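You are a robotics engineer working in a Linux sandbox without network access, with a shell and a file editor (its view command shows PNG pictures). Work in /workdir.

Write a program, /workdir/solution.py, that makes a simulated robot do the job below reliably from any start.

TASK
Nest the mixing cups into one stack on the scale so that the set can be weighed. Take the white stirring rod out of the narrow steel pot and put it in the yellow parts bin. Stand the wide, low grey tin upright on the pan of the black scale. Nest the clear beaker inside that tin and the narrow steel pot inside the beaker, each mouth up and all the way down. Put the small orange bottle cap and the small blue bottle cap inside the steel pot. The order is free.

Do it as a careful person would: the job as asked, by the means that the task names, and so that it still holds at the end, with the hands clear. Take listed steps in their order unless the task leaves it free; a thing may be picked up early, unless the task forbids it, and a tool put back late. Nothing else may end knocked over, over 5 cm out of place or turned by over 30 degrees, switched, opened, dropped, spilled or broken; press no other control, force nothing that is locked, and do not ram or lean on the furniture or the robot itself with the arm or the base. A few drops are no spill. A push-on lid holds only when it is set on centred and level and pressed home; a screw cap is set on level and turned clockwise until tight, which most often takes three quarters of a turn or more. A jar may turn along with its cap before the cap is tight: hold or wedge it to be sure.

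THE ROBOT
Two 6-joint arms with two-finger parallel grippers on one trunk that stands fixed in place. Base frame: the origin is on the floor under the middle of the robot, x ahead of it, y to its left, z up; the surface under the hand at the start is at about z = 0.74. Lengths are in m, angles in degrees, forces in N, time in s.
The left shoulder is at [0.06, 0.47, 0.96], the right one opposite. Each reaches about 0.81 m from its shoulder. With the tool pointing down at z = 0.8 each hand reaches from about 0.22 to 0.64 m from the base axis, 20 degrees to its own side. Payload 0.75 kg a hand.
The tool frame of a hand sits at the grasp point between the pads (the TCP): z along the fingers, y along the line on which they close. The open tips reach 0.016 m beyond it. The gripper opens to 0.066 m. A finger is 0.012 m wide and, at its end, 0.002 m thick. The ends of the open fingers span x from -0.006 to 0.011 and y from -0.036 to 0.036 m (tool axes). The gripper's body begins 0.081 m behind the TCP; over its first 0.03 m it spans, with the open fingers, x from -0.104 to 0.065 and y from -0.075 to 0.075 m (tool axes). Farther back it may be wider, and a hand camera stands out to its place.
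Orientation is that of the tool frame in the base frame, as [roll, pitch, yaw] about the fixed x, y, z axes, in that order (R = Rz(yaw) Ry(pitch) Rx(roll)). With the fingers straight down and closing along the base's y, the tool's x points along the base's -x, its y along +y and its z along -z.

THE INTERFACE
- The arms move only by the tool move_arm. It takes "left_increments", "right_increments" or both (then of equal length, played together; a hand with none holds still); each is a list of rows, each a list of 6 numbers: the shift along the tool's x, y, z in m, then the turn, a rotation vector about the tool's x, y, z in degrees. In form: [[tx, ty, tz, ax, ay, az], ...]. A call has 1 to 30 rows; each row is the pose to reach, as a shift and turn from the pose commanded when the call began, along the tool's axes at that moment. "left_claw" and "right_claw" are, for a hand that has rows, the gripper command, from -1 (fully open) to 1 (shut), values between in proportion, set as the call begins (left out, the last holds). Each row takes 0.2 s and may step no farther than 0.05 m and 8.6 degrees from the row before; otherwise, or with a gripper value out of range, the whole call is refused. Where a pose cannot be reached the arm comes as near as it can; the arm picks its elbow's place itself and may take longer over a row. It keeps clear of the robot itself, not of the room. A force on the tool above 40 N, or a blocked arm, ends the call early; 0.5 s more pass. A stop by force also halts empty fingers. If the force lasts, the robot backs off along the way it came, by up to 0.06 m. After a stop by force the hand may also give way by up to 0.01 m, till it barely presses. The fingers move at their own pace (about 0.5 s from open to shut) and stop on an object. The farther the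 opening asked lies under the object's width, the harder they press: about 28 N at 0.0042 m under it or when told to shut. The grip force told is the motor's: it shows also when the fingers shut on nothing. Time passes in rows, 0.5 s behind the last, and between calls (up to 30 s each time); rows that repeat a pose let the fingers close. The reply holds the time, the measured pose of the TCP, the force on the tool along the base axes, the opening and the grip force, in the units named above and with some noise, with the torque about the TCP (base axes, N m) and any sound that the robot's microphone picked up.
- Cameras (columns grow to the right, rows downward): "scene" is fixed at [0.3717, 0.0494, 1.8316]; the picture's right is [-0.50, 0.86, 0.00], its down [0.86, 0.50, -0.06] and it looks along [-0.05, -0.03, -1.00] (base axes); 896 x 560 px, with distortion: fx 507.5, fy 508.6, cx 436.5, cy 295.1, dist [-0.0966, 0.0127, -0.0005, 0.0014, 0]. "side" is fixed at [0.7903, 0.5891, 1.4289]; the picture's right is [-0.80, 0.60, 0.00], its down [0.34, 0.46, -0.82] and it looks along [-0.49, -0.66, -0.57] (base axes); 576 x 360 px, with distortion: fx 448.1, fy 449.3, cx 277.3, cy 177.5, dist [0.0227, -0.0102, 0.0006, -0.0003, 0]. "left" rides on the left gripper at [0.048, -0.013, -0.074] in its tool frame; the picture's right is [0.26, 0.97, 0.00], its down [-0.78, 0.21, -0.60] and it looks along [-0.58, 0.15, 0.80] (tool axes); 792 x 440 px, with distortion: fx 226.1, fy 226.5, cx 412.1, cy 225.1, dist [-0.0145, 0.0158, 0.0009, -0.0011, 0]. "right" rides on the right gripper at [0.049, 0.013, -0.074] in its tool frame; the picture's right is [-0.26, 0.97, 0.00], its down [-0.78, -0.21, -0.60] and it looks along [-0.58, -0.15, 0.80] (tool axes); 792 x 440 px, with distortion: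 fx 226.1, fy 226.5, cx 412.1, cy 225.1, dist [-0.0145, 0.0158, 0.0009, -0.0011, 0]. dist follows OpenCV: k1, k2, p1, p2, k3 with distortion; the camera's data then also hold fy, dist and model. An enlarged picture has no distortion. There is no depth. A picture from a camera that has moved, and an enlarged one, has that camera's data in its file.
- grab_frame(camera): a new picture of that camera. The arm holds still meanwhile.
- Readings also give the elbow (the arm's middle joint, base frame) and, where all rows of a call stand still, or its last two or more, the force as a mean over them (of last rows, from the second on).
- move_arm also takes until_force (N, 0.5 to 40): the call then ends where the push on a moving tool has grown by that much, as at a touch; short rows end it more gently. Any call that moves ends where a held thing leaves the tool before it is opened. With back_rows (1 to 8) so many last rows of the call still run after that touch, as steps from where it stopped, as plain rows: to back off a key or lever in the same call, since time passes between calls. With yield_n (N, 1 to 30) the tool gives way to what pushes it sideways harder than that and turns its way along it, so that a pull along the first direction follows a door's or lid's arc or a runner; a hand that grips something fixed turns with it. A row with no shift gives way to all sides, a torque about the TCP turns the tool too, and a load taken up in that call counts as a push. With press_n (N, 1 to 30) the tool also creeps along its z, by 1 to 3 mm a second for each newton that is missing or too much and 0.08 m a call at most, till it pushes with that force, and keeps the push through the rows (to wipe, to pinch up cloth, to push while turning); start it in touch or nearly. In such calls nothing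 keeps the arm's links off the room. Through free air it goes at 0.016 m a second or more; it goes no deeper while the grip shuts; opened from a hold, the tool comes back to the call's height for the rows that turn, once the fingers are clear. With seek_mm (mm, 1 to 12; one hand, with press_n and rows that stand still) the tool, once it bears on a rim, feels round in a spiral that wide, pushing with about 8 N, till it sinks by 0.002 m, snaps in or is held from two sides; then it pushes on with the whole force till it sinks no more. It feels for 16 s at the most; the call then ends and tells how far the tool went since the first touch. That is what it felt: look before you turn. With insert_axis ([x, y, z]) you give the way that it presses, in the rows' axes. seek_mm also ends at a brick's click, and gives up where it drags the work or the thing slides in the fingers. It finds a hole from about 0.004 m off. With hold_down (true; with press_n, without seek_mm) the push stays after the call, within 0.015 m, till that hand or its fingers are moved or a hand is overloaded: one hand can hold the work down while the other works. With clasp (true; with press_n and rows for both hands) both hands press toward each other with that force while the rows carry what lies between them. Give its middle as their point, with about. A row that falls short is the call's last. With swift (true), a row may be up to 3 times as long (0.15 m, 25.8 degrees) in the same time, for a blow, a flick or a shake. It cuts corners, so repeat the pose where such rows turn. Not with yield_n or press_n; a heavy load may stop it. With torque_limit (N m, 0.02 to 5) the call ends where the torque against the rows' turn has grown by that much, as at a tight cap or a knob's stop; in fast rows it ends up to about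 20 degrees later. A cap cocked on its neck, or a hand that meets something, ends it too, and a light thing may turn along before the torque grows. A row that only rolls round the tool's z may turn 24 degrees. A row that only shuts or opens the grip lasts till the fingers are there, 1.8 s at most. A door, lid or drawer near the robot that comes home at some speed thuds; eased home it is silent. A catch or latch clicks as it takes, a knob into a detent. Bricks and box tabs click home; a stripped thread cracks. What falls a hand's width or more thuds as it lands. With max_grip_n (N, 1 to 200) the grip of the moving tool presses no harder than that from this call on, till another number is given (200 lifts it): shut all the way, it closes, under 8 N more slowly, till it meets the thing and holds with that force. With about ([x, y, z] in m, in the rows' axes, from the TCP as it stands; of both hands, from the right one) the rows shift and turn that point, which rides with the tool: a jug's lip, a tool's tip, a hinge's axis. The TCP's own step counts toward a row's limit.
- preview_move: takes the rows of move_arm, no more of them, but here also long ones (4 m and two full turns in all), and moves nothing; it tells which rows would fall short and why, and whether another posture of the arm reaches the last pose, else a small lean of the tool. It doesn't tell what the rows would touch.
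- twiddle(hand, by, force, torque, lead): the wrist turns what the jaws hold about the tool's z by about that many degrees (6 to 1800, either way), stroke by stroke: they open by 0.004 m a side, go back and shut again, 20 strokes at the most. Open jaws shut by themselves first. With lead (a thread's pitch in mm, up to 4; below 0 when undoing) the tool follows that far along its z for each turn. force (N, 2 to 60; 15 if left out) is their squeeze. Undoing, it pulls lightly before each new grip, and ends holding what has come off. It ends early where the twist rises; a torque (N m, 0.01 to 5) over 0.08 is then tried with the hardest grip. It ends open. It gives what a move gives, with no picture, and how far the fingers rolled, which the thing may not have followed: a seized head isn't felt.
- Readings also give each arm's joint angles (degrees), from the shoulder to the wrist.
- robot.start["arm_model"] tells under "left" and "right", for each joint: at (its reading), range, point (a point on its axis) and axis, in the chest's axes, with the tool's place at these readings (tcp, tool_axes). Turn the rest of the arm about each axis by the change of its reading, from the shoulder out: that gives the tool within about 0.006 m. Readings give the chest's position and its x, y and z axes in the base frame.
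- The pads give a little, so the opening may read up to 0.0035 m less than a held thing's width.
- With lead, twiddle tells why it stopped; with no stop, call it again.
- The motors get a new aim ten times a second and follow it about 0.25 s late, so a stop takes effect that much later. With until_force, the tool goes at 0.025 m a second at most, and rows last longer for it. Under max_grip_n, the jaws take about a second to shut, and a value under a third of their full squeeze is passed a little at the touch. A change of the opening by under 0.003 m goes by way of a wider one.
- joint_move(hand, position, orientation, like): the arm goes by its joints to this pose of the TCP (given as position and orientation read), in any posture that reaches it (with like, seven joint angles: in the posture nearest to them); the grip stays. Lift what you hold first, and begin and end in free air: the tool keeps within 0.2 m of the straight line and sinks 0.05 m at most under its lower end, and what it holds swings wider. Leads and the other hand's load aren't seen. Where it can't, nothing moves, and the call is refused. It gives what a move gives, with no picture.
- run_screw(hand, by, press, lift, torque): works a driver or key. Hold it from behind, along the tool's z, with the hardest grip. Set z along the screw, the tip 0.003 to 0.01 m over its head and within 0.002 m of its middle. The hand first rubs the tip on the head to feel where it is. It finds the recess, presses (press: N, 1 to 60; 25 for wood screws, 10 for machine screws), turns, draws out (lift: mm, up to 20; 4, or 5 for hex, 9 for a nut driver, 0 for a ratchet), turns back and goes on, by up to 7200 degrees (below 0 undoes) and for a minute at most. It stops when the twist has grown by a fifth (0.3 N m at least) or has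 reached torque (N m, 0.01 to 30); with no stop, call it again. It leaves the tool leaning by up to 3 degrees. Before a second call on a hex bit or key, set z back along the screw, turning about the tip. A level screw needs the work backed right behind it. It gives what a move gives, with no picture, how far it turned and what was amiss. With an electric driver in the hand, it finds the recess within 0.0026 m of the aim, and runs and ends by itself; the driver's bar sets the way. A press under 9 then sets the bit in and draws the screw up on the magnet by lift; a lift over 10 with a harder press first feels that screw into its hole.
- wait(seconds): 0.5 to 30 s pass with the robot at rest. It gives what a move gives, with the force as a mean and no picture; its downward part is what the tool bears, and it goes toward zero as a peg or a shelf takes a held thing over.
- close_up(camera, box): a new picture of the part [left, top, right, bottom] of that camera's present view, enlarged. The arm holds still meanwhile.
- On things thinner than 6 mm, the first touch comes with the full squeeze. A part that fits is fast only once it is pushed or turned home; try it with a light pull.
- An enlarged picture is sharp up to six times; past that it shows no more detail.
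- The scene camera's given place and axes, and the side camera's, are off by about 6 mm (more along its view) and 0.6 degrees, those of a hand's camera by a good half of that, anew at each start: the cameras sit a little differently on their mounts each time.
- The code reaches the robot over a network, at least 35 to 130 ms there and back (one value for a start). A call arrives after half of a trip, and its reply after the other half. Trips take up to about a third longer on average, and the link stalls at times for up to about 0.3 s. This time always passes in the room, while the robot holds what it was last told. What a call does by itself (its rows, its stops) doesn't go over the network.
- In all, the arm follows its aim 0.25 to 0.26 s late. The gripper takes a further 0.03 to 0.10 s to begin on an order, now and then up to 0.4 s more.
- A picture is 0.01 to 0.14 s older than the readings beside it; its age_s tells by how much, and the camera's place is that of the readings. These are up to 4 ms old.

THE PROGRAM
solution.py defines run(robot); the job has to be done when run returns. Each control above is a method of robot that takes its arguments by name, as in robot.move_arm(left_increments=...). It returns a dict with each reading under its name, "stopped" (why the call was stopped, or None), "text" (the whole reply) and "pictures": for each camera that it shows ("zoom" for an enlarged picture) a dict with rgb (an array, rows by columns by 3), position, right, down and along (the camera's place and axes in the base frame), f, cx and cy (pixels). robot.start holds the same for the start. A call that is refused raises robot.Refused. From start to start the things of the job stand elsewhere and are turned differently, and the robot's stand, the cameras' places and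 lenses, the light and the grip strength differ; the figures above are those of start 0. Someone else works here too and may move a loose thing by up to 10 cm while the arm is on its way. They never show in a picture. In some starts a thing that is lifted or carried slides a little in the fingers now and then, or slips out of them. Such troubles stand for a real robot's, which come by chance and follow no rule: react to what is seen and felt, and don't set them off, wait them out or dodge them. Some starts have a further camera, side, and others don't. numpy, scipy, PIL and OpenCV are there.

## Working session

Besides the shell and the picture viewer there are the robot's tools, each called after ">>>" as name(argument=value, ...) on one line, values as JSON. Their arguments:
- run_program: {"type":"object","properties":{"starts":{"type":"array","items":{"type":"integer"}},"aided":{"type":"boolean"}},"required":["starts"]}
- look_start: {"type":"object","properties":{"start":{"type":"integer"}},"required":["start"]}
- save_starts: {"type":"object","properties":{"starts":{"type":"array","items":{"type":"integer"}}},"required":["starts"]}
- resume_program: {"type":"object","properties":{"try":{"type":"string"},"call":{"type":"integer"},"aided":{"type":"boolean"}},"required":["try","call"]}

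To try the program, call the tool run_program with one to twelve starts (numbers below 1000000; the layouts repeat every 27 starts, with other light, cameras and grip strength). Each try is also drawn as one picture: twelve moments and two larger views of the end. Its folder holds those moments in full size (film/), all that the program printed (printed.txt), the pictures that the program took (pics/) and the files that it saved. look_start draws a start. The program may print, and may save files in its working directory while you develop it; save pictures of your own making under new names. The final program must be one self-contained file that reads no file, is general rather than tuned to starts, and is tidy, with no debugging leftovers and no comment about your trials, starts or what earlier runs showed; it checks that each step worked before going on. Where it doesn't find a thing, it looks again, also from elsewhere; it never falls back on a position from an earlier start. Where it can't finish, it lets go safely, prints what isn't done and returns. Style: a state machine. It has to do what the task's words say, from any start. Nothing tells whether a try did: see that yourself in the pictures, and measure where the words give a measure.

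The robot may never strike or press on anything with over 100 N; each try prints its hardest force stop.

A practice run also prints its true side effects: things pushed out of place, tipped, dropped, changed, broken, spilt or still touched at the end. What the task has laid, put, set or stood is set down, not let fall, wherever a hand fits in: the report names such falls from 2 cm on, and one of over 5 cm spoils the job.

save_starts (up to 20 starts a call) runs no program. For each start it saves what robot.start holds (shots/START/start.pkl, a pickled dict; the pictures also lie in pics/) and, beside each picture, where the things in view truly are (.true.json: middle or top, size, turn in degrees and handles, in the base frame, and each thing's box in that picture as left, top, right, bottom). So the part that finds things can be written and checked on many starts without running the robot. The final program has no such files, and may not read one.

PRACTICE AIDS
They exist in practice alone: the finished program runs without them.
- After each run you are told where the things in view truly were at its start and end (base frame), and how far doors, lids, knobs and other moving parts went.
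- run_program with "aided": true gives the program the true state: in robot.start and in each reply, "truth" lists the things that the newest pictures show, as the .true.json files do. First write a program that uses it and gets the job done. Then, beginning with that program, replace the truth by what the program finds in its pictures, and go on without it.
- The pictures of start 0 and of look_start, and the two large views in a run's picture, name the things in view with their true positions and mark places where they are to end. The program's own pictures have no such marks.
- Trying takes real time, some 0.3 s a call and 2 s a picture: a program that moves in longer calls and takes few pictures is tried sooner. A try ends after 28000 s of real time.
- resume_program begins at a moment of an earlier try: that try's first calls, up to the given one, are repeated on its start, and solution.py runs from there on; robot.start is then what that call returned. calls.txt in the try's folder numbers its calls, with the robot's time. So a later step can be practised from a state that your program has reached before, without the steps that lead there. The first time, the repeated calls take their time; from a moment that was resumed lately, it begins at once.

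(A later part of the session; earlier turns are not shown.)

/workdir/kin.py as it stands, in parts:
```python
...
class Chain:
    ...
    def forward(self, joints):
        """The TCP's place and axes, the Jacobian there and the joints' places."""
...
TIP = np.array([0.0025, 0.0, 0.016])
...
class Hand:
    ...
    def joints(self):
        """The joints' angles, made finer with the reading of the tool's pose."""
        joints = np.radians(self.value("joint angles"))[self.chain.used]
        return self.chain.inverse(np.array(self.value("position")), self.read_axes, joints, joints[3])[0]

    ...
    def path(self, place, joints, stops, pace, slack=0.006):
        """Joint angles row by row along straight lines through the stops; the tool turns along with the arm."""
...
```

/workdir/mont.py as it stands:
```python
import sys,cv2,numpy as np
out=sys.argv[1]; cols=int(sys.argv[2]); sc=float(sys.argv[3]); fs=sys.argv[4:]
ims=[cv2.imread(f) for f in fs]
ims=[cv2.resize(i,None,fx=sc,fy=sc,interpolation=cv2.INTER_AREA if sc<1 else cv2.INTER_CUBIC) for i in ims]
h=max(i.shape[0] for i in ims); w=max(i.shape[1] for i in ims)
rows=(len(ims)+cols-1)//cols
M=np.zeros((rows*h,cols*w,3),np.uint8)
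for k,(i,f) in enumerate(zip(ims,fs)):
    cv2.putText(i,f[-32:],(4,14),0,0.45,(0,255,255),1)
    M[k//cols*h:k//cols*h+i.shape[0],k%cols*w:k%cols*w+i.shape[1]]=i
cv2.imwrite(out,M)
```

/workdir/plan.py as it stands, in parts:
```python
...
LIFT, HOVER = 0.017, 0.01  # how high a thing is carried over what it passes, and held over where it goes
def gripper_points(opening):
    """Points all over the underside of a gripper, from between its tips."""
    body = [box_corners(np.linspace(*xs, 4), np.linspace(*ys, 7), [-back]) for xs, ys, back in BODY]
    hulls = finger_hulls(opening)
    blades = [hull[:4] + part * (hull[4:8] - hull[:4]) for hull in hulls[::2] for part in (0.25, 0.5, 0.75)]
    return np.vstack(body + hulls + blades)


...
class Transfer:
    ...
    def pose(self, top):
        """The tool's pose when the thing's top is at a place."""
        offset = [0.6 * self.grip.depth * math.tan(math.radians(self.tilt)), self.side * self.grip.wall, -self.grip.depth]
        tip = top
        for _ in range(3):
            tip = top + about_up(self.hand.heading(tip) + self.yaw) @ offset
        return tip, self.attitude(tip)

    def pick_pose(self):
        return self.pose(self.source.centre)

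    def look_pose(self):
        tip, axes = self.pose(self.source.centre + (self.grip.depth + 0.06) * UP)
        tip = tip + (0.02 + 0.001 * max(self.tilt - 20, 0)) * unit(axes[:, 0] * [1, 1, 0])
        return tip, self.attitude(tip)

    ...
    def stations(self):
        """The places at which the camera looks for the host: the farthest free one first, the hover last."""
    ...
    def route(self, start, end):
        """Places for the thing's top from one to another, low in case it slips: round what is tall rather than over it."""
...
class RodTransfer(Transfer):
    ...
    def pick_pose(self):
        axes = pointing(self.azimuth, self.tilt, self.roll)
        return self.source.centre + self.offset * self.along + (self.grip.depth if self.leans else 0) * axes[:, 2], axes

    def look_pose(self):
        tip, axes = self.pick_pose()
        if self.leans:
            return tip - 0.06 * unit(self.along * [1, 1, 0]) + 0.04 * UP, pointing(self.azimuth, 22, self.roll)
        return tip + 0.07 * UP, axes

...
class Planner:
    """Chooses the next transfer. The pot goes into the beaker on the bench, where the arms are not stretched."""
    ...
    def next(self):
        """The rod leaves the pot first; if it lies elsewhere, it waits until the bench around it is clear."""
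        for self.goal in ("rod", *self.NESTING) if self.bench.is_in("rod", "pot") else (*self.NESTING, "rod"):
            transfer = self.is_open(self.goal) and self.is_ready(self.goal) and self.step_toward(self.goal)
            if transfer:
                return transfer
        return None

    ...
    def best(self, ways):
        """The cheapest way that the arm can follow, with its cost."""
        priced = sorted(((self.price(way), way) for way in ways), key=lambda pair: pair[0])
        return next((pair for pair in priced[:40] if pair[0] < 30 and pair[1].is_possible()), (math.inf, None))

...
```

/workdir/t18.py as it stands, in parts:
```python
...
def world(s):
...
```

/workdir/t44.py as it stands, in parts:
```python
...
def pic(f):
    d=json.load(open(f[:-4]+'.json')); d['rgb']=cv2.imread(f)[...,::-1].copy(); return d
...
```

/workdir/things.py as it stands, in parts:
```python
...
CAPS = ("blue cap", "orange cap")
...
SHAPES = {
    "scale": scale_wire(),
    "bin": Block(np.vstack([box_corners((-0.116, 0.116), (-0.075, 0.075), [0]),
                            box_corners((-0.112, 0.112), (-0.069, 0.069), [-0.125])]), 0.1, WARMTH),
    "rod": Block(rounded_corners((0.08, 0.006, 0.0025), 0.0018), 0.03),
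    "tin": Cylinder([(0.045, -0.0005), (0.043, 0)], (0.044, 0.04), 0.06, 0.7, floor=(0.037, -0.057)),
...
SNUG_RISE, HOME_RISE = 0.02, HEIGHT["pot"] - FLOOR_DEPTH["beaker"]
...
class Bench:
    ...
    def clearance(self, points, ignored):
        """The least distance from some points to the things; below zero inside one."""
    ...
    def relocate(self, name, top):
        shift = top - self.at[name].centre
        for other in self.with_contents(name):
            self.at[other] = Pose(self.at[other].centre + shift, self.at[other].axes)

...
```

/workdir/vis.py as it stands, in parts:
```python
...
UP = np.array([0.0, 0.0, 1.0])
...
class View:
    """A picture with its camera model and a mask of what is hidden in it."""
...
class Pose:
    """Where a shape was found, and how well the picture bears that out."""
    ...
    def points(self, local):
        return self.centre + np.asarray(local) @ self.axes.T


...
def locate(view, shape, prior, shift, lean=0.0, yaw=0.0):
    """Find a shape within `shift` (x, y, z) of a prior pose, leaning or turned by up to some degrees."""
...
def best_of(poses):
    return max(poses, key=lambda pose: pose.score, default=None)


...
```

View /workdir/v/a.png

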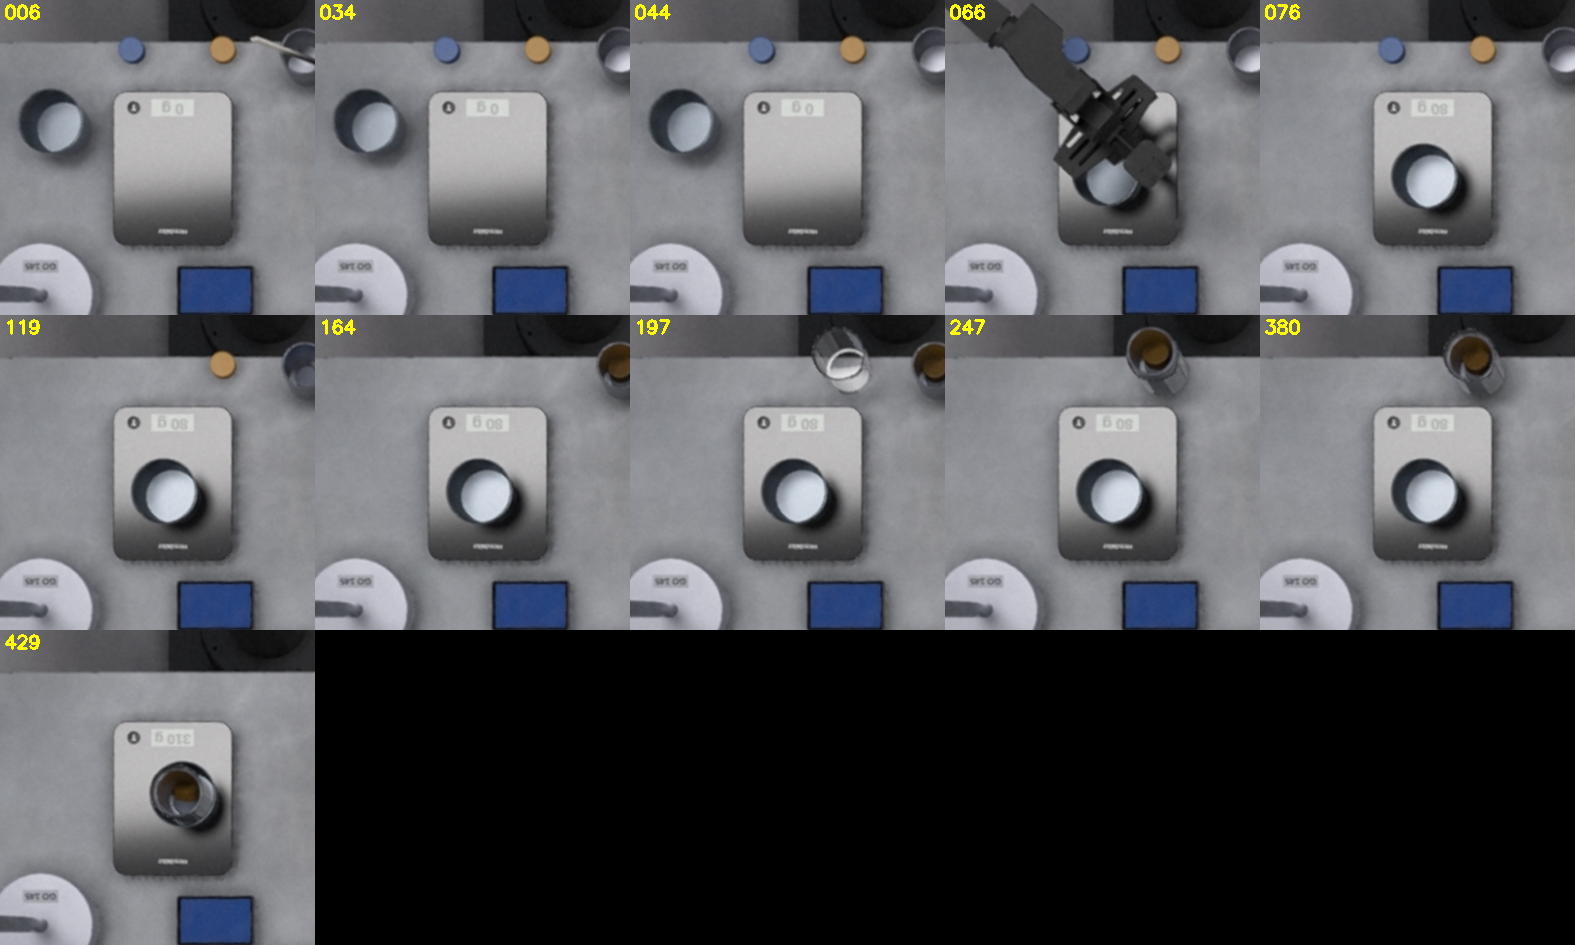

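View /workdir/v/b.png

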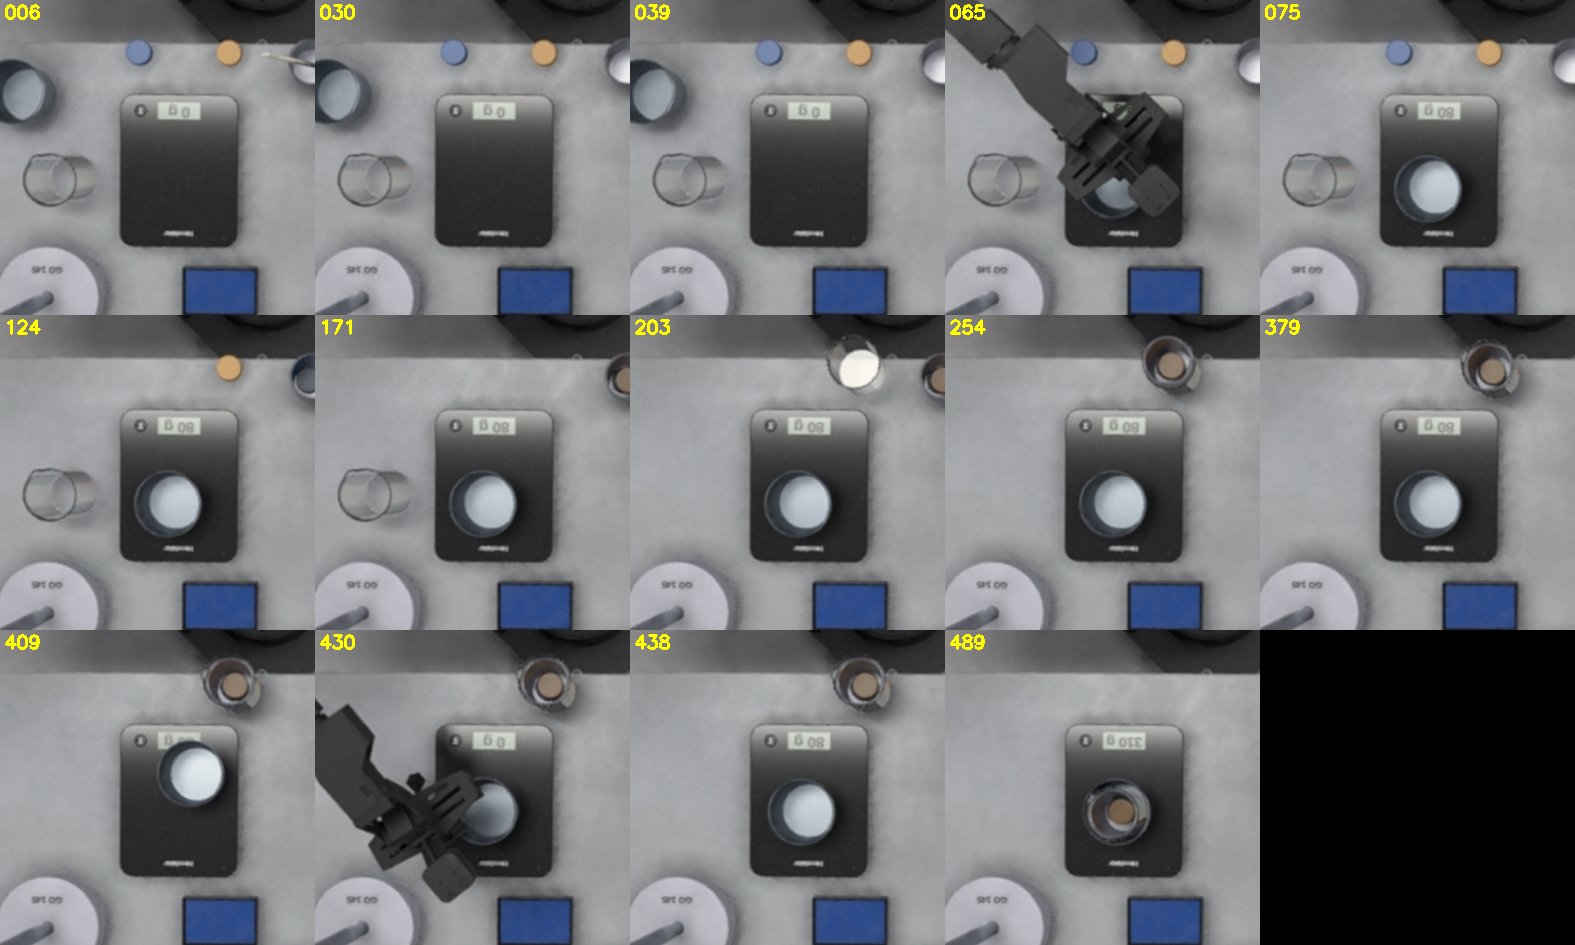

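```bash
cd /workdir && P=runs/042_start231/pics; F=$(ls $P/*.png | awk -F/ '{n=substr($NF,1,3)+0; if(n>386 && n<=432) print}'); echo $F | sed "s|$P/||g"; python mont.py v/a.png 4 0.45 $F; cat > t56.py <<'E'
from t44 import *
for r,c in (('042_start231',(.473,-.07)),('042_start233',(.524,-.07))):
    fs=[f for f in sorted(glob.glob('runs/%s/pics/*zoom.png'%r)) if 386<int(os.path.basename(f)[:3])<428]
    for f in fs:
        p=pic(f)
        if p['position'][2]>1.5: continue
        v=View(p); best=best_of(locate(v,SHAPES['tin'],Pose(np.array([c[0]+dx,c[1]+dy,.818])),[.02,.02,.015],5) for dx in (-.05,-.02,0.005) for dy in (0,.03))
        print(r,os.path.basename(f),'cam',np.round(p['position'],3).tolist(),'tin',np.round(best.centre,3).tolist(),'sup %.2f seen %.2f'%(best.support,best.seen),flush=True)
E
timeout 250 python t56.py
```

```text
389_zoom.png 391_zoom.png 395_zoom.png 398_zoom.png 399_zoom.png 401_zoom.png 402_zoom.png 405_zoom.png 406_zoom.png 429_scene.png 430_zoom.png 431_zoom.png 432_zoom.png
042_start231 389_zoom.png cam [0.221, -0.063, 0.971] tin [0.476, -0.067, 0.822] sup 0.88 seen 0.25
042_start231 391_zoom.png cam [0.231, -0.046, 0.926] tin [0.475, -0.066, 0.822] sup 0.87 seen 0.19
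042_start231 395_zoom.png cam [0.23, -0.045, 0.903] tin [0.479, -0.066, 0.819] sup 0.84 seen 0.63
042_start231 398_zoom.png cam [0.454, -0.152, 0.982] tin [0.461, -0.046, 0.818] sup 0.91 seen 0.47
042_start231 399_zoom.png cam [0.454, -0.152, 0.982] tin [0.462, -0.046, 0.818] sup 0.92 seen 0.78
042_start231 401_zoom.png cam [0.407, -0.104, 0.977] tin [0.462, -0.044, 0.818] sup 0.61 seen 0.96
042_start231 402_zoom.png cam [0.407, -0.104, 0.977] tin [0.462, -0.044, 0.818] sup 0.64 seen 1.00
042_start231 405_zoom.png cam [0.389, -0.073, 0.979] tin [0.462, -0.044, 0.823] sup 0.53 seen 0.98
042_start231 406_zoom.png cam [0.389, -0.073, 0.98] tin [0.462, -0.044, 0.819] sup 0.60 seen 1.00
042_start233 388_zoom.png cam [0.266, -0.051, 0.965] tin [0.517, -0.073, 0.824] sup 0.90 seen 0.24
042_start233 390_zoom.png cam [0.27, -0.032, 0.916] tin [0.521, -0.073, 0.819] sup 0.83 seen 0.18
042_start233 394_zoom.png cam [0.27, -0.031, 0.891] tin [0.523, -0.074, 0.818] sup 0.86 seen 0.59
042_start233 396_zoom.png cam [0.473, -0.171, 0.968] tin [0.468, -0.039, 0.817] sup 0.89 seen 0.32
042_start233 397_zoom.png cam [0.473, -0.171, 0.968] tin [0.468, -0.04, 0.819] sup 0.93 seen 0.50
042_start233 400_zoom.png cam [0.272, -0.031, 0.897] tin [0.466, -0.042, 0.816] sup 0.89 seen 0.78
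042_start233 419_zoom.png cam [0.423, -0.126, 0.952] tin [0.467, -0.04, 0.818] sup 0.89 seen 1.00
042_start233 421_zoom.png cam [0.437, -0.109, 0.906] tin [0.467, -0.04, 0.817] sup 0.76 seen 0.92
```

View /workdir/v/a.png

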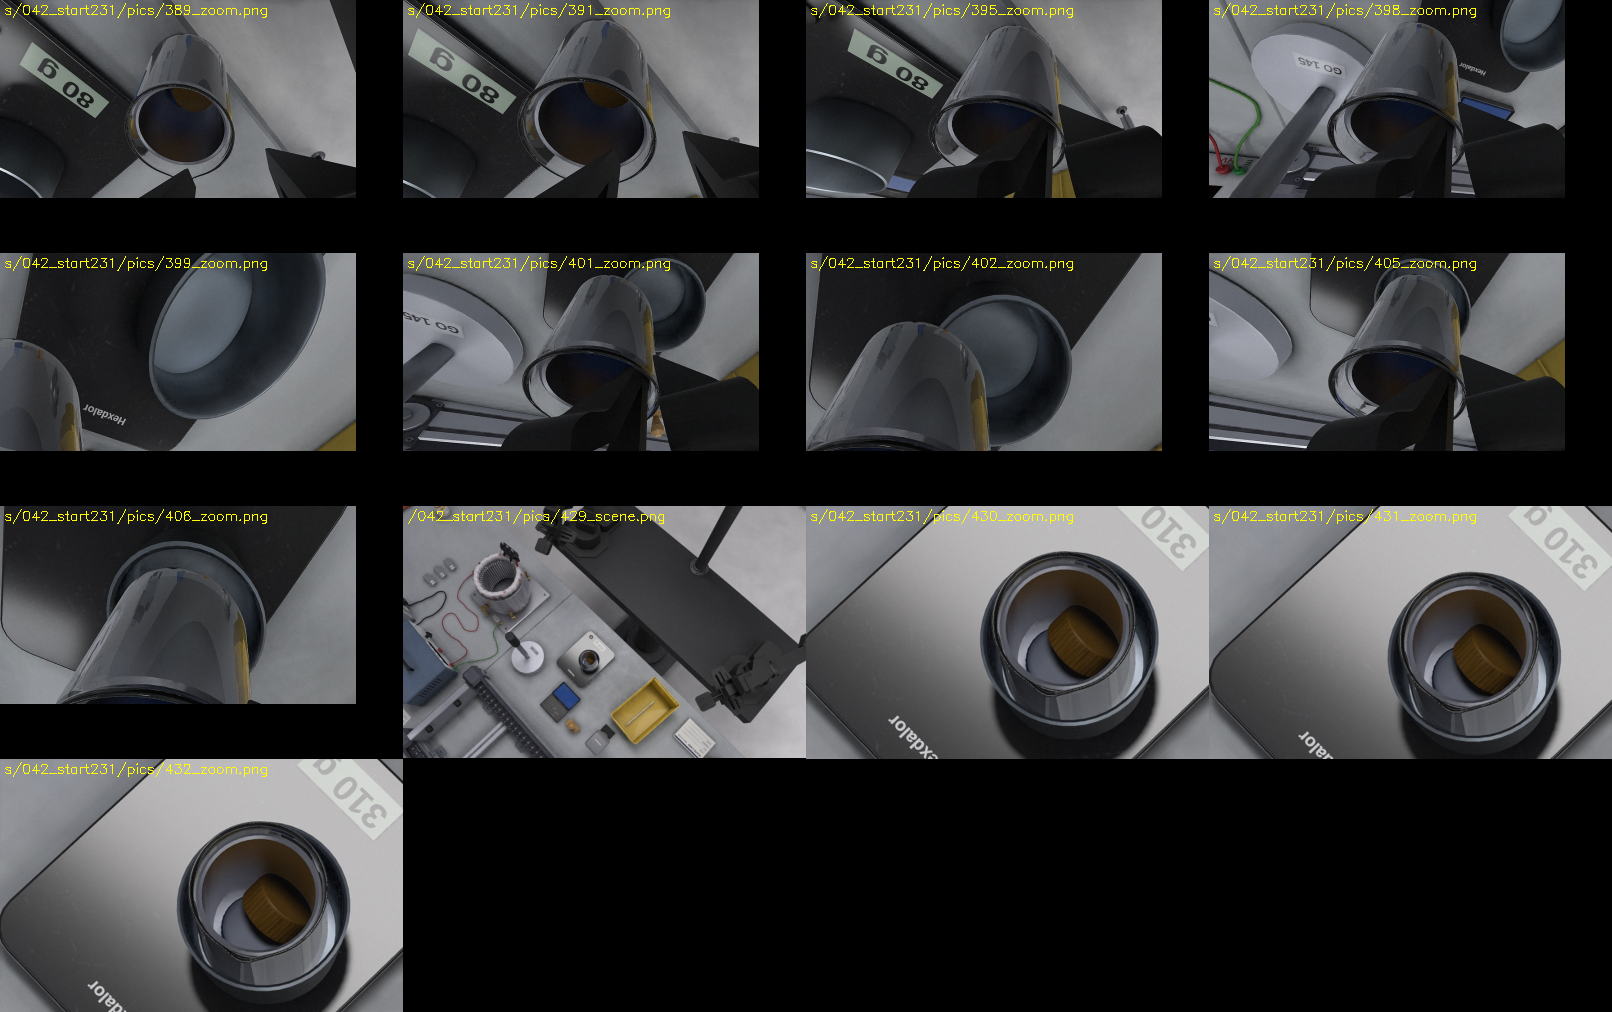

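```bash
cd /workdir; grep -l "align: the tin" runs/*/printed.txt; cat > t57.py <<'E'
from t18 import *
for s,tin,nest_at in ((15,(.476,-.067),(.29,-.01)),(17,(.521,-.073),(.34,-.01))):
    B,hands=world(s); P=Planner(B,hands)
    for i in range(11):
        t=P.next()
        if isinstance(t,Push): B.seated=True; B.rise=HOME_RISE
        elif t.name=='rod': B.at['rod']=Pose(B.at['bin'].centre-.1185*UP,B.at['bin'].axes)
        elif t.host=='tin': break
        else: B.relocate(t.name,t.target-(.06*UP if t.name in CAPS and t.host else 0))
    h=t.hand; print(s,h.name,t.tilt,t.side,np.degrees(t.yaw),'tin',B.at['tin'].centre*1000,'nest',t.source.centre*1000,'stations',[x*1000 for x in t.stations()])
    way=t.route(t.source.centre+LIFT*UP,t.stations()[0]); print(np.array(way)*1000)
    q=h.path(h.tip,h.joints(),[t.look_pose(),t.pick_pose()],.03)[-1]; tip,ax=t.pick_pose(); h.goal=tip,ax
    load=(t.source.points(SHAPES['beaker'].corners)-tip)@ax
    rows=h.path(tip,q,[t.pose(w) for w in way],.01); out=[]
    others=[n for n in B.at if n!='tin']
    for j in rows:
        at,A,_,_=h.chain.forward(j); p=at+A@TIP
        out.append((B.clearance(p+load@A.T,others),B.clearance(p+gripper_points(.007)@A.T,others)))
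    print(np.int32(np.array(out).T*1000))
E
timeout 200 python t57.py; for s in 231 233; do awk '$1>=355 && $1<=372' runs/042_start$s/calls.txt | tr '\n' ';'; echo; done; grep -c . runs/042_start233/calls.txt
```

```text
runs/014_start5/printed.txt
runs/042_start233/printed.txt
15 right 14 1 0.0 tin [473. -70. 818.] nest [290. -20. 835.] stations [array([ 526.34648519, -147.52001366,  923.        ]), array([ 494.33859407, -101.00800546,  923.        ]), array([473., -70., 923.])]
[[ 290.          -20.          870.00001621]
 [ 454.0625     -207.5         870.00001621]
 [ 465.         -220.          852.00000954]
 [ 468.83415532 -215.47000085  852.00000954]
 [ 472.66831065 -210.94000171  870.00001621]
 [ 518.67817454 -156.58001195  870.00001621]
 [ 522.51232987 -152.0500128   930.0000186 ]
 [ 526.34648519 -147.52001366  930.0000186 ]
 [ 526.34648519 -147.52001366  923.        ]]
[[110 110 110 110 102  94  86  78  71  64  57  51  45  40  35  32  29  27
   26  25  26  28  30  34  37  42  48  53  60  64  67  71  66  64  62  55
   49  43  37  31  27  23  19  18  18  18  17  17  19  24  22  18]
 [144 150 156 163 158 152 144 136 128 121 113 106 100  93  87  81  76  72
   68  65  63  61  61  61  61  62  64  66  70  70  71  72  67  67  68  62
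   56  50  45  40  37  34  31  39  46  54  63  71  79  87  87  80]]
17 right 22 1 0.0 tin [521.49008008 -69.62126666 818.        ] nest [3.4000000e+02 4.4408921e-13 8.3500000e+02] stations [array([ 554.81951745, -163.56778658,  923.        ]), array([ 534.82185503, -107.19987463,  923.        ]), array([521.49008008, -69.62126666, 923.        ])]
[[ 3.40000000e+02  4.44089210e-13  8.70000016e+02]
 [ 4.90000000e+02 -1.95000000e+02  8.70000016e+02]
 [ 5.54819517e+02 -1.63567787e+02  8.70000016e+02]
 [ 5.54819517e+02 -1.63567787e+02  9.23000000e+02]]
[[115 115 115 115 107  98  90  83  75  67  60  54  48  42  37  32  29  26
   23  23  22  23  24  27  30  34  39  44  50  45  40  35  30  27  24  22
   21  21  21  21  21  21  23]
 [147 152 158 164 160 156 149 141 133 125 118 111 103  96  89  83  77  72
   68  64  61  59  57  57  57  57  58  60  63  56  51  46  42  38  36  34
   32  39  47  56  64  72  81]]
355 646.4 s move_arm;356 646.4 s close_up;357 647.2 s close_up;358 649.0 s move_arm;359 649.1 s close_up;360 649.9 s close_up;361 651.6 s move_arm;362 652.7 s move_arm;363 653.9 s move_arm;364 655.0 s move_arm;365 656.2 s move_arm;366 657.4 s move_arm;367 658.5 s move_arm;368 659.7 s move_arm;369 660.9 s move_arm;370 662.0 s move_arm;371 663.2 s move_arm;372 664.3 s move_arm;
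355 629.7 s move_arm;356 631.1 s move_arm;357 632.5 s move_arm;358 633.8 s move_arm;359 635.8 s move_arm;360 637.6 s move_arm;361 639.0 s move_arm;362 643.1 s move_arm;363 643.2 s grab_frame;364 643.8 s close_up;365 644.2 s close_up;366 644.5 s close_up;367 645.1 s close_up;368 645.5 s close_up;369 645.8 s close_up;370 646.0 s preview_move;371 648.1 s move_arm;372 651.8 s move_arm;
447
```

```bash
cd /workdir && cmp solution.py old/v042/solution.py && echo same && wc -l solution.py && python -m py_compile solution.py && echo compiled && grep -n -i -E "open\(|pickle|truth|imwrite|\.save|debug|start ?[0-9]|earlier run|trial" solution.py | head -20; ls -d tries/* 2>/dev/null | tail -15; ls
```

```text
same
1916 solution.py
compiled
1433:    def is_open(self, name):
1440:            return self.bench.is_done("tin") and not self.is_open("pot")
1446:            transfer = self.is_open(self.goal) and self.is_ready(self.goal) and self.step_toward(self.goal)
__pycache__
build.py
dev.py
dv.py
e_all.py
e_floor.py
e_hold.py
e_hold2.py
e_hold3.py
e_hold4.py
e_hold5.py
e_hold6.py
e_jam.py
e_pinch.py
e_rodonly.py
e_slip.py
e_yaw.py
ed1.py
ex.py
head.py
job.py
kin.py
ld.py
lib.py
mont.py
nests.pkl
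o1.txt
o2.txt
old
pics
plan.py
resume.txt
rods_036.pkl
rods_041.pkl
runs
shots
slip.txt
solution.py
start0
t1.py
t10.py
t11.py
t12.py
t13.py
t14.py
t15.py
t16.py
t17.py
t18.py
t19.py
t2.py
t20.py
t21.py
t22.py
t23.py
t24.py
t25.py
t26.py
t27.py
t28.py
t29.py
t3.py
t30.py
t31.py
t32.py
t33.py
t34.py
t35.py
t36.py
t37.py
t38.py
t39.py
t4.py
t40.py
t41.py
t42.py
t43.py
t44.py
t45.py
t46.py
t47.py
t48.py
t49.py
t5.py
t50.py
t51.py
t52.py
t53.py
t54.py
t55.py
t56.py
t57.py
t6.py
t7.py
t8.py
t9.py
tab.py
tab2.py
things.py
v
vis.py
```

```bash
cd /workdir && ls runs | tail -30; D=$(ls -d runs/*042*233* | head -1); echo $D; ls $D | head; sed -n 365,392p $D/calls.txt | cut -c1-260; echo; cat $D/printed.txt | cut -c1-220 | tail -60
```

```text
039_start208
039_start213
040_start189
040_start203
040_start208
040_start213
041_start216
041_start217
041_start218
041_start219
041_start220
041_start221
041_start222
041_start223
041_start224
041_start225
041_start226
041_start227
042_start228
042_start229
042_start230
042_start231
042_start232
042_start233
042_start234
042_start235
042_start236
042_start237
042_start238
042_start239
runs/042_start233
calls.txt
film
film.png
pics
printed.txt
solution.py
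365 644.2 s close_up
366 644.5 s close_up
367 645.1 s close_up
368 645.5 s close_up
369 645.8 s close_up
370 646.0 s preview_move
371 648.1 s move_arm
372 651.8 s move_arm
373 651.9 s close_up
374 653.6 s move_arm
375 653.7 s close_up
376 655.8 s move_arm
377 657.0 s move_arm
378 658.1 s move_arm
379 659.3 s move_arm
380 660.5 s move_arm
381 661.6 s move_arm
382 661.8 s close_up
383 664.2 s move_arm
384 664.2 s grab_frame
385 664.6 s close_up
386 666.1 s move_arm
387 667.9 s move_arm
388 669.5 s move_arm
389 671.2 s move_arm
390 672.6 s move_arm
391 676.2 s move_arm
392 676.2 s grab_frame

align: the tin is not where it was seen
Done: the cups are nested on the scale.
```

```bash
cd /workdir && cat t57.py | head -90; cat resume.txt | head -20; cat build.py
```

```text
from t18 import *
for s,tin,nest_at in ((15,(.476,-.067),(.29,-.01)),(17,(.521,-.073),(.34,-.01))):
    B,hands=world(s); P=Planner(B,hands)
    for i in range(11):
        t=P.next()
        if isinstance(t,Push): B.seated=True; B.rise=HOME_RISE
        elif t.name=='rod': B.at['rod']=Pose(B.at['bin'].centre-.1185*UP,B.at['bin'].axes)
        elif t.host=='tin': break
        else: B.relocate(t.name,t.target-(.06*UP if t.name in CAPS and t.host else 0))
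    h=t.hand; print(s,h.name,t.tilt,t.side,np.degrees(t.yaw),'tin',B.at['tin'].centre*1000,'nest',t.source.centre*1000,'stations',[x*1000 for x in t.stations()])
    way=t.route(t.source.centre+LIFT*UP,t.stations()[0]); print(np.array(way)*1000)
    q=h.path(h.tip,h.joints(),[t.look_pose(),t.pick_pose()],.03)[-1]; tip,ax=t.pick_pose(); h.goal=tip,ax
    load=(t.source.points(SHAPES['beaker'].corners)-tip)@ax
    rows=h.path(tip,q,[t.pose(w) for w in way],.01); out=[]
    others=[n for n in B.at if n!='tin']
    for j in rows:
        at,A,_,_=h.chain.forward(j); p=at+A@TIP
        out.append((B.clearance(p+load@A.T,others),B.clearance(p+gripper_points(.007)@A.T,others)))
    print(np.int32(np.array(out).T*1000))
031_start111
h = job.hands[0]; L = job.link
def st(tag): print(tag, 't %.1f w %.4f Fg %.1f' % (L.reading['t'], h.opening, h.value('gripper_force')), 'tip', h.tip * 1000, 'F', h.value('ft_force'))
def tr():
    r = L.call('grab_frame', camera='left'); T = {t['name']: t for t in r['truth']}
    b, p = T['lab beaker'], T['stirrer pot']; print('   truth', b['centre'], b['yaw'], b.get('tilt'), p['centre'])
Hand.grip = _grip0
st('begin'); tr()
for k in range(4):
    h.grip(0, force=3); st('shut')
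    for s in (0.5, 0.5, 2):
        L.call('wait', seconds=s); st('   wait')
    h.grip(0.02 if k < 2 else 0.008); st('open')
tr()
for o in (0.0036, 0.0032, 0.0028, 0.0024):
    h.grip(0.012); h.grip(o); st('pos %.4f' % o); L.call('wait', seconds=1); st('   wait')
h.grip(0.012); h.grip(0.003); st('pos'); tr()
for k in range(16):
    h.nudge(np.array([0, 0, -np.clip((18 - h.value('ft_force')[2]) / 700, -0.002, 0.005)])); L.call('wait', seconds=5); st('push')
    if k % 3 == 2: tr()
import re,sys
head=open('head.py').read(); body=[]
for f in ('vis','kin','things','plan','job'):
    t=open(f+'.py').read()
    body.append(re.sub(r'^(from \S+ import .*|import .*)\n','',t,flags=re.M).strip('\n'))
s=head+'\n'+'\n\n\n'.join(body)+'\n'
if 'final' not in sys.argv:
    s+='\n\n'+open('dev.py').read()
    for extra in sys.argv[1:]: s+='\n'+open(extra).read()
open('solution.py','w').write(s); compile(s,'solution.py','exec'); print(len(s.split('\n')),'lines')
```

```bash
cd /workdir && cat > solution.py <<'EOF'
import numpy as np
def run(robot):
    s = robot.start
    print('t', s.get('t'), 'stopped', s.get('stopped'))
    for h in ('left', 'right'):
        print(h, s.get(h + '_position'), s.get(h + '_orientation'), s.get(h + '_ft_force'), s.get(h + '_elbow'))
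    r = robot.grab_frame(camera='scene')
    for t in r.get('truth', []):
        print(t['name'], t.get('centre'), t.get('yaw'), t.get('tilt'))
EOF
```

```text
(no output)
```

>>> resume_program(try="042_start233", call=376, aided=true)

```text
start 233: the program ran to its end; ended at 656 s after 1 calls; force stops 0; side effects: none; picture: runs/043_start233/film.png
truly, at the start (base frame, m): stirring rod middle [0.356, 0.101, 0.816], turned -90.0 degrees; repair kit bin middle [0.478, 0.272, 0.802], turned -104.0 degrees; scrap tin middle [0.398, -0.292, 0.77], turned 5.0 degrees; bench scale pan top [0.524, -0.07, 0.758], turned -90.0 degrees; lab beaker middle [0.516, -0.228, 0.787], turned 34.0 degrees; stirrer pot middle [0.356, 0.12, 0.78], turned -90.0 degrees; lid middle [0.336, 0.0, 0.748], turned -90.0 degrees; lid middle [0.336, -0.13, 0.748], turned -90.0 degrees; bench scale tare button middle [0.42, -0.125, 0.759], slid to -0.0 (shut 0.0, open 0.002); bench scale middle [0.506, -0.07, 0.749], turned -90.0 degrees; bore gauge middle [0.686, -0.25, 0.91], turned -90.0 degrees; stator middle [0.55, -0.55, 0.907], turned 95.0 degrees
truly, at the end (base frame, m): stirring rod middle [0.476, 0.271, 0.75], turned 166.0 degrees; repair kit bin middle [0.478, 0.272, 0.802], turned -104.0 degrees; scrap tin middle [0.467, -0.044, 0.788], turned 21.0 degrees; bench scale pan top [0.524, -0.07, 0.758], turned -90.0 degrees; lab beaker middle [0.344, 0.008, 0.787], turned 76.0 degrees; stirrer pot middle [0.344, 0.01, 0.785], turned -92.0 degrees; lid middle [0.343, 0.012, 0.773], turned -83.0 degrees; lid middle [0.344, 0.007, 0.757], turned -73.0 degrees; bench scale middle [0.506, -0.07, 0.749], turned -90.0 degrees; bench scale tare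 button middle [0.42, -0.125, 0.759], slid to -0.0 (shut 0.0, open 0.002); ink pad middle [0.716, -0.01, 0.748], turned -90.0 degrees; bore gauge middle [0.686, -0.25, 0.91], turned -90.0 degrees; rubber stamp middle [0.746, 0.1, 0.778], turned -90.0 degrees; barcode scanner middle [0.696, 0.22, 0.836], turned 90.0 degrees; barcode scanner trigger middle [0.73, 0.22, 0.865], turned to -0.0 degrees (shut 0.0, open 12.0); pad of route cards middle [0.42, 0.5, 0.745], turned -90.0 degrees
truly, parts that move: bench scale tare button slides from 0 (shut) to 2 (open) mm: -0 at the start, -0 to -0 on the way, -0 at the end; air valve turns from 0 (shut) to 90 (open) degrees: 90 at the start, 90 to 90 on the way, 90 at the end; index button slides from 0 (shut) to 4 (open) mm: -0 at the start, -0 to -0 on the way, -0 at the end; earthing finger slides from 0 (shut) to 12 (open) mm: 6 at the start, 6 to 6 on the way, 6 at the end; barcode scanner trigger turns from 0 (shut) to 12 (open) degrees: -0 at the start, -0 to -0 on the way, -0 at the end
t 655.8 stopped None
left [0.275, 0.3879, 1.0977] [-179.9, 0.0, 159.2] [-2.8, 1.6, -0.9] [-0.0029, 0.4941, 1.2581]
right [0.498, -0.0731, 0.8183] [179.8, 18.1, -137.8] [5.1, 2.8, 6.1] [0.249, -0.2991, 1.1289]
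stirring rod [0.476, 0.271, 0.75] 166.0 90
repair kit bin [0.478, 0.272, 0.802] -104.0 0
scrap tin [0.467, -0.044, 0.788] 21.0 0
bench scale pan None -90.0 None
lab beaker [0.344, 0.008, 0.787] 76.0 0
stirrer pot [0.344, 0.01, 0.785] -92.0 0
lid [0.343, 0.012, 0.773] -83.0 0
lid [0.344, 0.007, 0.757] -73.0 0
bench scale [0.506, -0.07, 0.749] -90.0 0
bench scale tare button [0.42, -0.125, 0.759] None None
ink pad [0.716, -0.01, 0.748] -90.0 0
bore gauge [0.686, -0.25, 0.91] -90.0 0
rubber stamp [0.746, 0.1, 0.778] -90.0 0
barcode scanner [0.696, 0.22, 0.836] 90.0 0
pad of route cards [0.42, 0.5, 0.745] -90.0 0
```

```bash
cd /workdir && cp solution.py diag.py && cp old/v042/solution.py solution.py && cmp solution.py runs/042_start233/solution.py && echo restored; D=runs/042_start233; wc -l $D/calls.txt; sed -n 325,376p $D/calls.txt | tr '\n' ';'; echo; ls $D/pics | grep png | tail -75 | tr '\n' ' '; echo; cat $D/pics/$(ls $D/pics | grep json | tail -1)
```

```text
restored
447 runs/042_start233/calls.txt
325 577.8 s wait;326 577.9 s close_up;327 579.4 s move_arm;328 580.6 s move_arm;329 582.3 s move_arm;330 583.7 s move_arm;331 583.8 s close_up;332 593.3 s move_arm;333 594.7 s move_arm;334 594.7 s grab_frame;335 595.4 s close_up;336 595.8 s close_up;337 596.1 s close_up;338 596.5 s close_up;339 596.8 s close_up;340 597.0 s preview_move;341 599.0 s move_arm;342 603.0 s move_arm;343 603.0 s close_up;344 605.0 s move_arm;345 605.0 s close_up;346 607.5 s move_arm;347 613.2 s move_arm;348 614.4 s move_arm;349 614.5 s close_up;350 620.5 s move_arm;351 620.6 s close_up;352 621.2 s close_up;353 627.8 s move_arm;354 627.8 s close_up;355 629.7 s move_arm;356 631.1 s move_arm;357 632.5 s move_arm;358 633.8 s move_arm;359 635.8 s move_arm;360 637.6 s move_arm;361 639.0 s move_arm;362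 643.1 s move_arm;363 643.2 s grab_frame;364 643.8 s close_up;365 644.2 s close_up;366 644.5 s close_up;367 645.1 s close_up;368 645.5 s close_up;369 645.8 s close_up;370 646.0 s preview_move;371 648.1 s move_arm;372 651.8 s move_arm;373 651.9 s close_up;374 653.6 s move_arm;375 653.7 s close_up;376 655.8 s move_arm;
214_zoom.png 219_zoom.png 221_zoom.png 222_zoom.png 224_zoom.png 225_zoom.png 227_zoom.png 228_zoom.png 254_scene.png 255_zoom.png 256_zoom.png 257_zoom.png 258_zoom.png 259_zoom.png 263_zoom.png 265_zoom.png 318_zoom.png 321_zoom.png 336_zoom.png 341_zoom.png 344_zoom.png 347_zoom.png 351_zoom.png 354_zoom.png 357_zoom.png 360_zoom.png 364_zoom.png 367_zoom.png 370_zoom.png 376_zoom.png 379_scene.png 380_zoom.png 381_zoom.png 382_zoom.png 383_zoom.png 384_zoom.png 388_zoom.png 390_zoom.png 394_zoom.png 396_zoom.png 397_zoom.png 400_zoom.png 409_scene.png 410_zoom.png 411_zoom.png 412_zoom.png 413_zoom.png 414_zoom.png 415_zoom.png 419_zoom.png 421_zoom.png 428_zoom.png 430_scene.png 431_zoom.png 438_scene.png 439_zoom.png 440_zoom.png 441_zoom.png 442_zoom.png 443_zoom.png 447_zoom.png 450_zoom.png 455_zoom.png 457_zoom.png 458_zoom.png 460_zoom.png 461_zoom.png 463_zoom.png 464_zoom.png 489_scene.png 490_zoom.png 491_zoom.png 492_zoom.png 493_zoom.png 494_zoom.png 
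{"position": [0.4854, 0.1271, 1.7843], "right": [-0.8895, 0.4569, 0.0], "down": [0.4447, 0.8657, -0.2298], "along": [-0.105, -0.2044, -0.9732], "f": 2279.6, "cx": 245.2, "cy": -614.5, "age_s": 0.045}
```

```bash
cd /workdir && timeout 120 python t57.py 2>&1 | tail -40; D=runs/042_start233; for n in 388 390 394 396 397 400; do echo $n $(cat $D/pics/${n}_zoom.json); done; grep -n "def route" -A32 solution.py; grep -n "def stations" -A16 solution.py
```

```text
15 right 14 1 0.0 tin [473. -70. 818.] nest [290. -20. 835.] stations [array([ 526.34648519, -147.52001366,  923.        ]), array([ 494.33859407, -101.00800546,  923.        ]), array([473., -70., 923.])]
[[ 290.          -20.          870.00001621]
 [ 454.0625     -207.5         870.00001621]
 [ 465.         -220.          852.00000954]
 [ 468.83415532 -215.47000085  852.00000954]
 [ 472.66831065 -210.94000171  870.00001621]
 [ 518.67817454 -156.58001195  870.00001621]
 [ 522.51232987 -152.0500128   930.0000186 ]
 [ 526.34648519 -147.52001366  930.0000186 ]
 [ 526.34648519 -147.52001366  923.        ]]
[[110 110 110 110 102  94  86  78  71  64  57  51  45  40  35  32  29  27
   26  25  26  28  30  34  37  42  48  53  60  64  67  71  66  64  62  55
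   49  43  37  31  27  23  19  18  18  18  17  17  19  24  22  18]
 [144 150 156 163 158 152 144 136 128 121 113 106 100  93  87  81  76  72
   68  65  63  61  61  61  61  62  64  66  70  70  71  72  67  67  68  62
   56  50  45  40  37  34  31  39  46  54  63  71  79  87  87  80]]
17 right 22 1 0.0 tin [521.49008008 -69.62126666 818.        ] nest [3.4000000e+02 4.4408921e-13 8.3500000e+02] stations [array([ 554.81951745, -163.56778658,  923.        ]), array([ 534.82185503, -107.19987463,  923.        ]), array([521.49008008, -69.62126666, 923.        ])]
[[ 3.40000000e+02  4.44089210e-13  8.70000016e+02]
 [ 4.90000000e+02 -1.95000000e+02  8.70000016e+02]
 [ 5.54819517e+02 -1.63567787e+02  8.70000016e+02]
 [ 5.54819517e+02 -1.63567787e+02  9.23000000e+02]]
[[115 115 115 115 107  98  90  83  75  67  60  54  48  42  37  32  29  26
   23  23  22  23  24  27  30  34  39  44  50  45  40  35  30  27  24  22
   21  21  21  21  21  21  23]
 [147 152 158 164 160 156 149 141 133 125 118 111 103  96  89  83  77  72
   68  64  61  59  57  57  57  57  58  60  63  56  51  46  42  38  36  34
   32  39  47  56  64  72  81]]
388 {"position": [0.2663, -0.0512, 0.9653], "right": [-0.744, 0.661, 0.097], "down": [0.4118, 0.3395, 0.8457], "along": [0.5262, 0.6692, -0.5248], "f": 495.8, "cx": 517.8, "cy": 493.4, "age_s": 0.043}
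390 {"position": [0.2698, -0.0321, 0.9163], "right": [-0.7488, 0.6556, 0.0975], "down": [0.4095, 0.342, 0.8457], "along": [0.5211, 0.6732, -0.5246], "f": 429.6, "cx": 553.5, "cy": 427.4, "age_s": 0.03}
394 {"position": [0.2699, -0.0309, 0.8906], "right": [-0.7493, 0.6555, 0.0942], "down": [0.4153, 0.3542, 0.8379], "along": [0.5158, 0.6669, -0.5376], "f": 335.4, "cx": 559.6, "cy": 323.6, "age_s": 0.038}
396 {"position": [0.4729, -0.1713, 0.9679], "right": [-0.3427, 0.9344, 0.0968], "down": [0.5638, 0.1222, 0.8167], "along": [0.7515, 0.3346, -0.5688], "f": 344.3, "cx": 540.5, "cy": 312.9, "age_s": 0.041}
397 {"position": [0.4732, -0.1711, 0.9683], "right": [-0.3425, 0.9345, 0.0969], "down": [0.5633, 0.1216, 0.8172], "along": [0.7519, 0.3345, -0.568], "f": 562.9, "cx": 169.6, "cy": 560.2, "age_s": 0.033}
400 {"position": [0.2718, -0.0306, 0.8971], "right": [-0.7485, 0.6553, 0.1023], "down": [0.4101, 0.3361, 0.8479], "along": [0.5212, 0.6766, -0.5202], "f": 350.4, "cx": 545.9, "cy": 315.3, "age_s": 0.045}
1293:    def route(self, start, end):
1294-        """Places for the thing's top from one to another, low in case it slips: round what is tall rather than over it."""
1295-        bench, hand, shape = self.bench, self.hand, SHAPES[self.name]
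1296-        tip, axes = self.pose(start)
1297-        rigid = np.vstack([tip - start + gripper_points(self.grip.release) @ axes.T, shape.corners])
1298-        bends = level_grid(*AREA, 0.025, 0).reshape(-1, 3)
1299-        farthest = max(hand.reach(start), hand.reach(end))
1300-        bends = bends[(bench.outside(bends) < -shape.radius) & (hand.reach(bends) < farthest)]
1301-        bends, parts = np.vstack([(start + end) / 2, bends]), np.linspace(0, 1, 17)[:, None, None]
1302-        ways = np.vstack([start + parts[:-1] * (bends - start), bends + parts * (end - bends)]).swapaxes(0, 1)
1303-        turns = turn((hand.heading(start) - hand.heading(ways)).reshape(-1, 1) * UP)
1304-        under = bench.skyline(ways.reshape(-1, 1, 3) + rigid @ turns, bench.with_contents(self.name))
1305-        levels = (under - rigid[:, 2]).max(1).reshape(len(ways), -1)
1306-        levels[:, 0] = start[2] - LIFT
1307-        ways[..., 2] = LIFT + cv2.dilate(levels, np.ones((1, 3)))
1308-        heights, steps = ways[:, 1:, 2] - shape.height - BENCH, np.linalg.norm(np.diff(ways, axis=1), axis=-1)
1309-        way = ways[(steps * (1 + (heights / 0.035) ** 2)).sum(1).argmin()]
1310-        straight = np.linalg.norm(np.diff(way, 2, axis=0), axis=1) < 0.0005
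1311-        return [way[0], *way[1:-1][~straight], way[-1], end]
1312-
1313-    def stops(self):
1314-        return [self.look_pose(), self.pick_pose(), self.pose(self.hover()), self.pose(self.target)]
1315-
1316-    def posture_cost(self):
1317-        usual_side = 1 if self.hand.name == "right" else -1
1318-        brink = self.bench.outside(self.aside(0.7) if self.hides_host else self.target) + (0.01 if self.host else 0.04)
1319-        cramped = self.bench.outside(self.target, near_side=False) + 0.065 if self.host == "beaker" else 0
1320-        return (tilt_cost(self.tilt) + 4 * abs(self.yaw) + 0.6 * (self.side == -usual_side)
1321-                + 30 * max(brink, 0) + 250 * max(cramped, 0))
1322-
1323-    def cost(self):
1324-        """How awkward this way is: reach, posture, nearness to other things and reach over unknown ground."""
1325-        bench, stops = self.bench, self.stops()
1283:    def stations(self):
1284-        """The places at which the camera looks for the host: the farthest free one first, the hover last."""
1285-        if not self.hides_host:
1286-            return [self.hover()]
1287-        bench, corners = self.bench, SHAPES[self.name].corners
1288-        ignored = bench.with_contents(self.name) + [self.host]
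1289-        free = [part for part in (1, 0.85, 0.7, 0.55)
1290-                if bench.clearance(self.aside(part) + corners, ignored) > 0.022 and bench.outside(self.aside(part)) < 0]
1291-        return [self.aside(part) for part in free[:1] + [0.4, 0]]
1292-
1293-    def route(self, start, end):
1294-        """Places for the thing's top from one to another, low in case it slips: round what is tall rather than over it."""
1295-        bench, hand, shape = self.bench, self.hand, SHAPES[self.name]
1296-        tip, axes = self.pose(start)
1297-        rigid = np.vstack([tip - start + gripper_points(self.grip.release) @ axes.T, shape.corners])
1298-        bends = level_grid(*AREA, 0.025, 0).reshape(-1, 3)
1299-        farthest = max(hand.reach(start), hand.reach(end))
```

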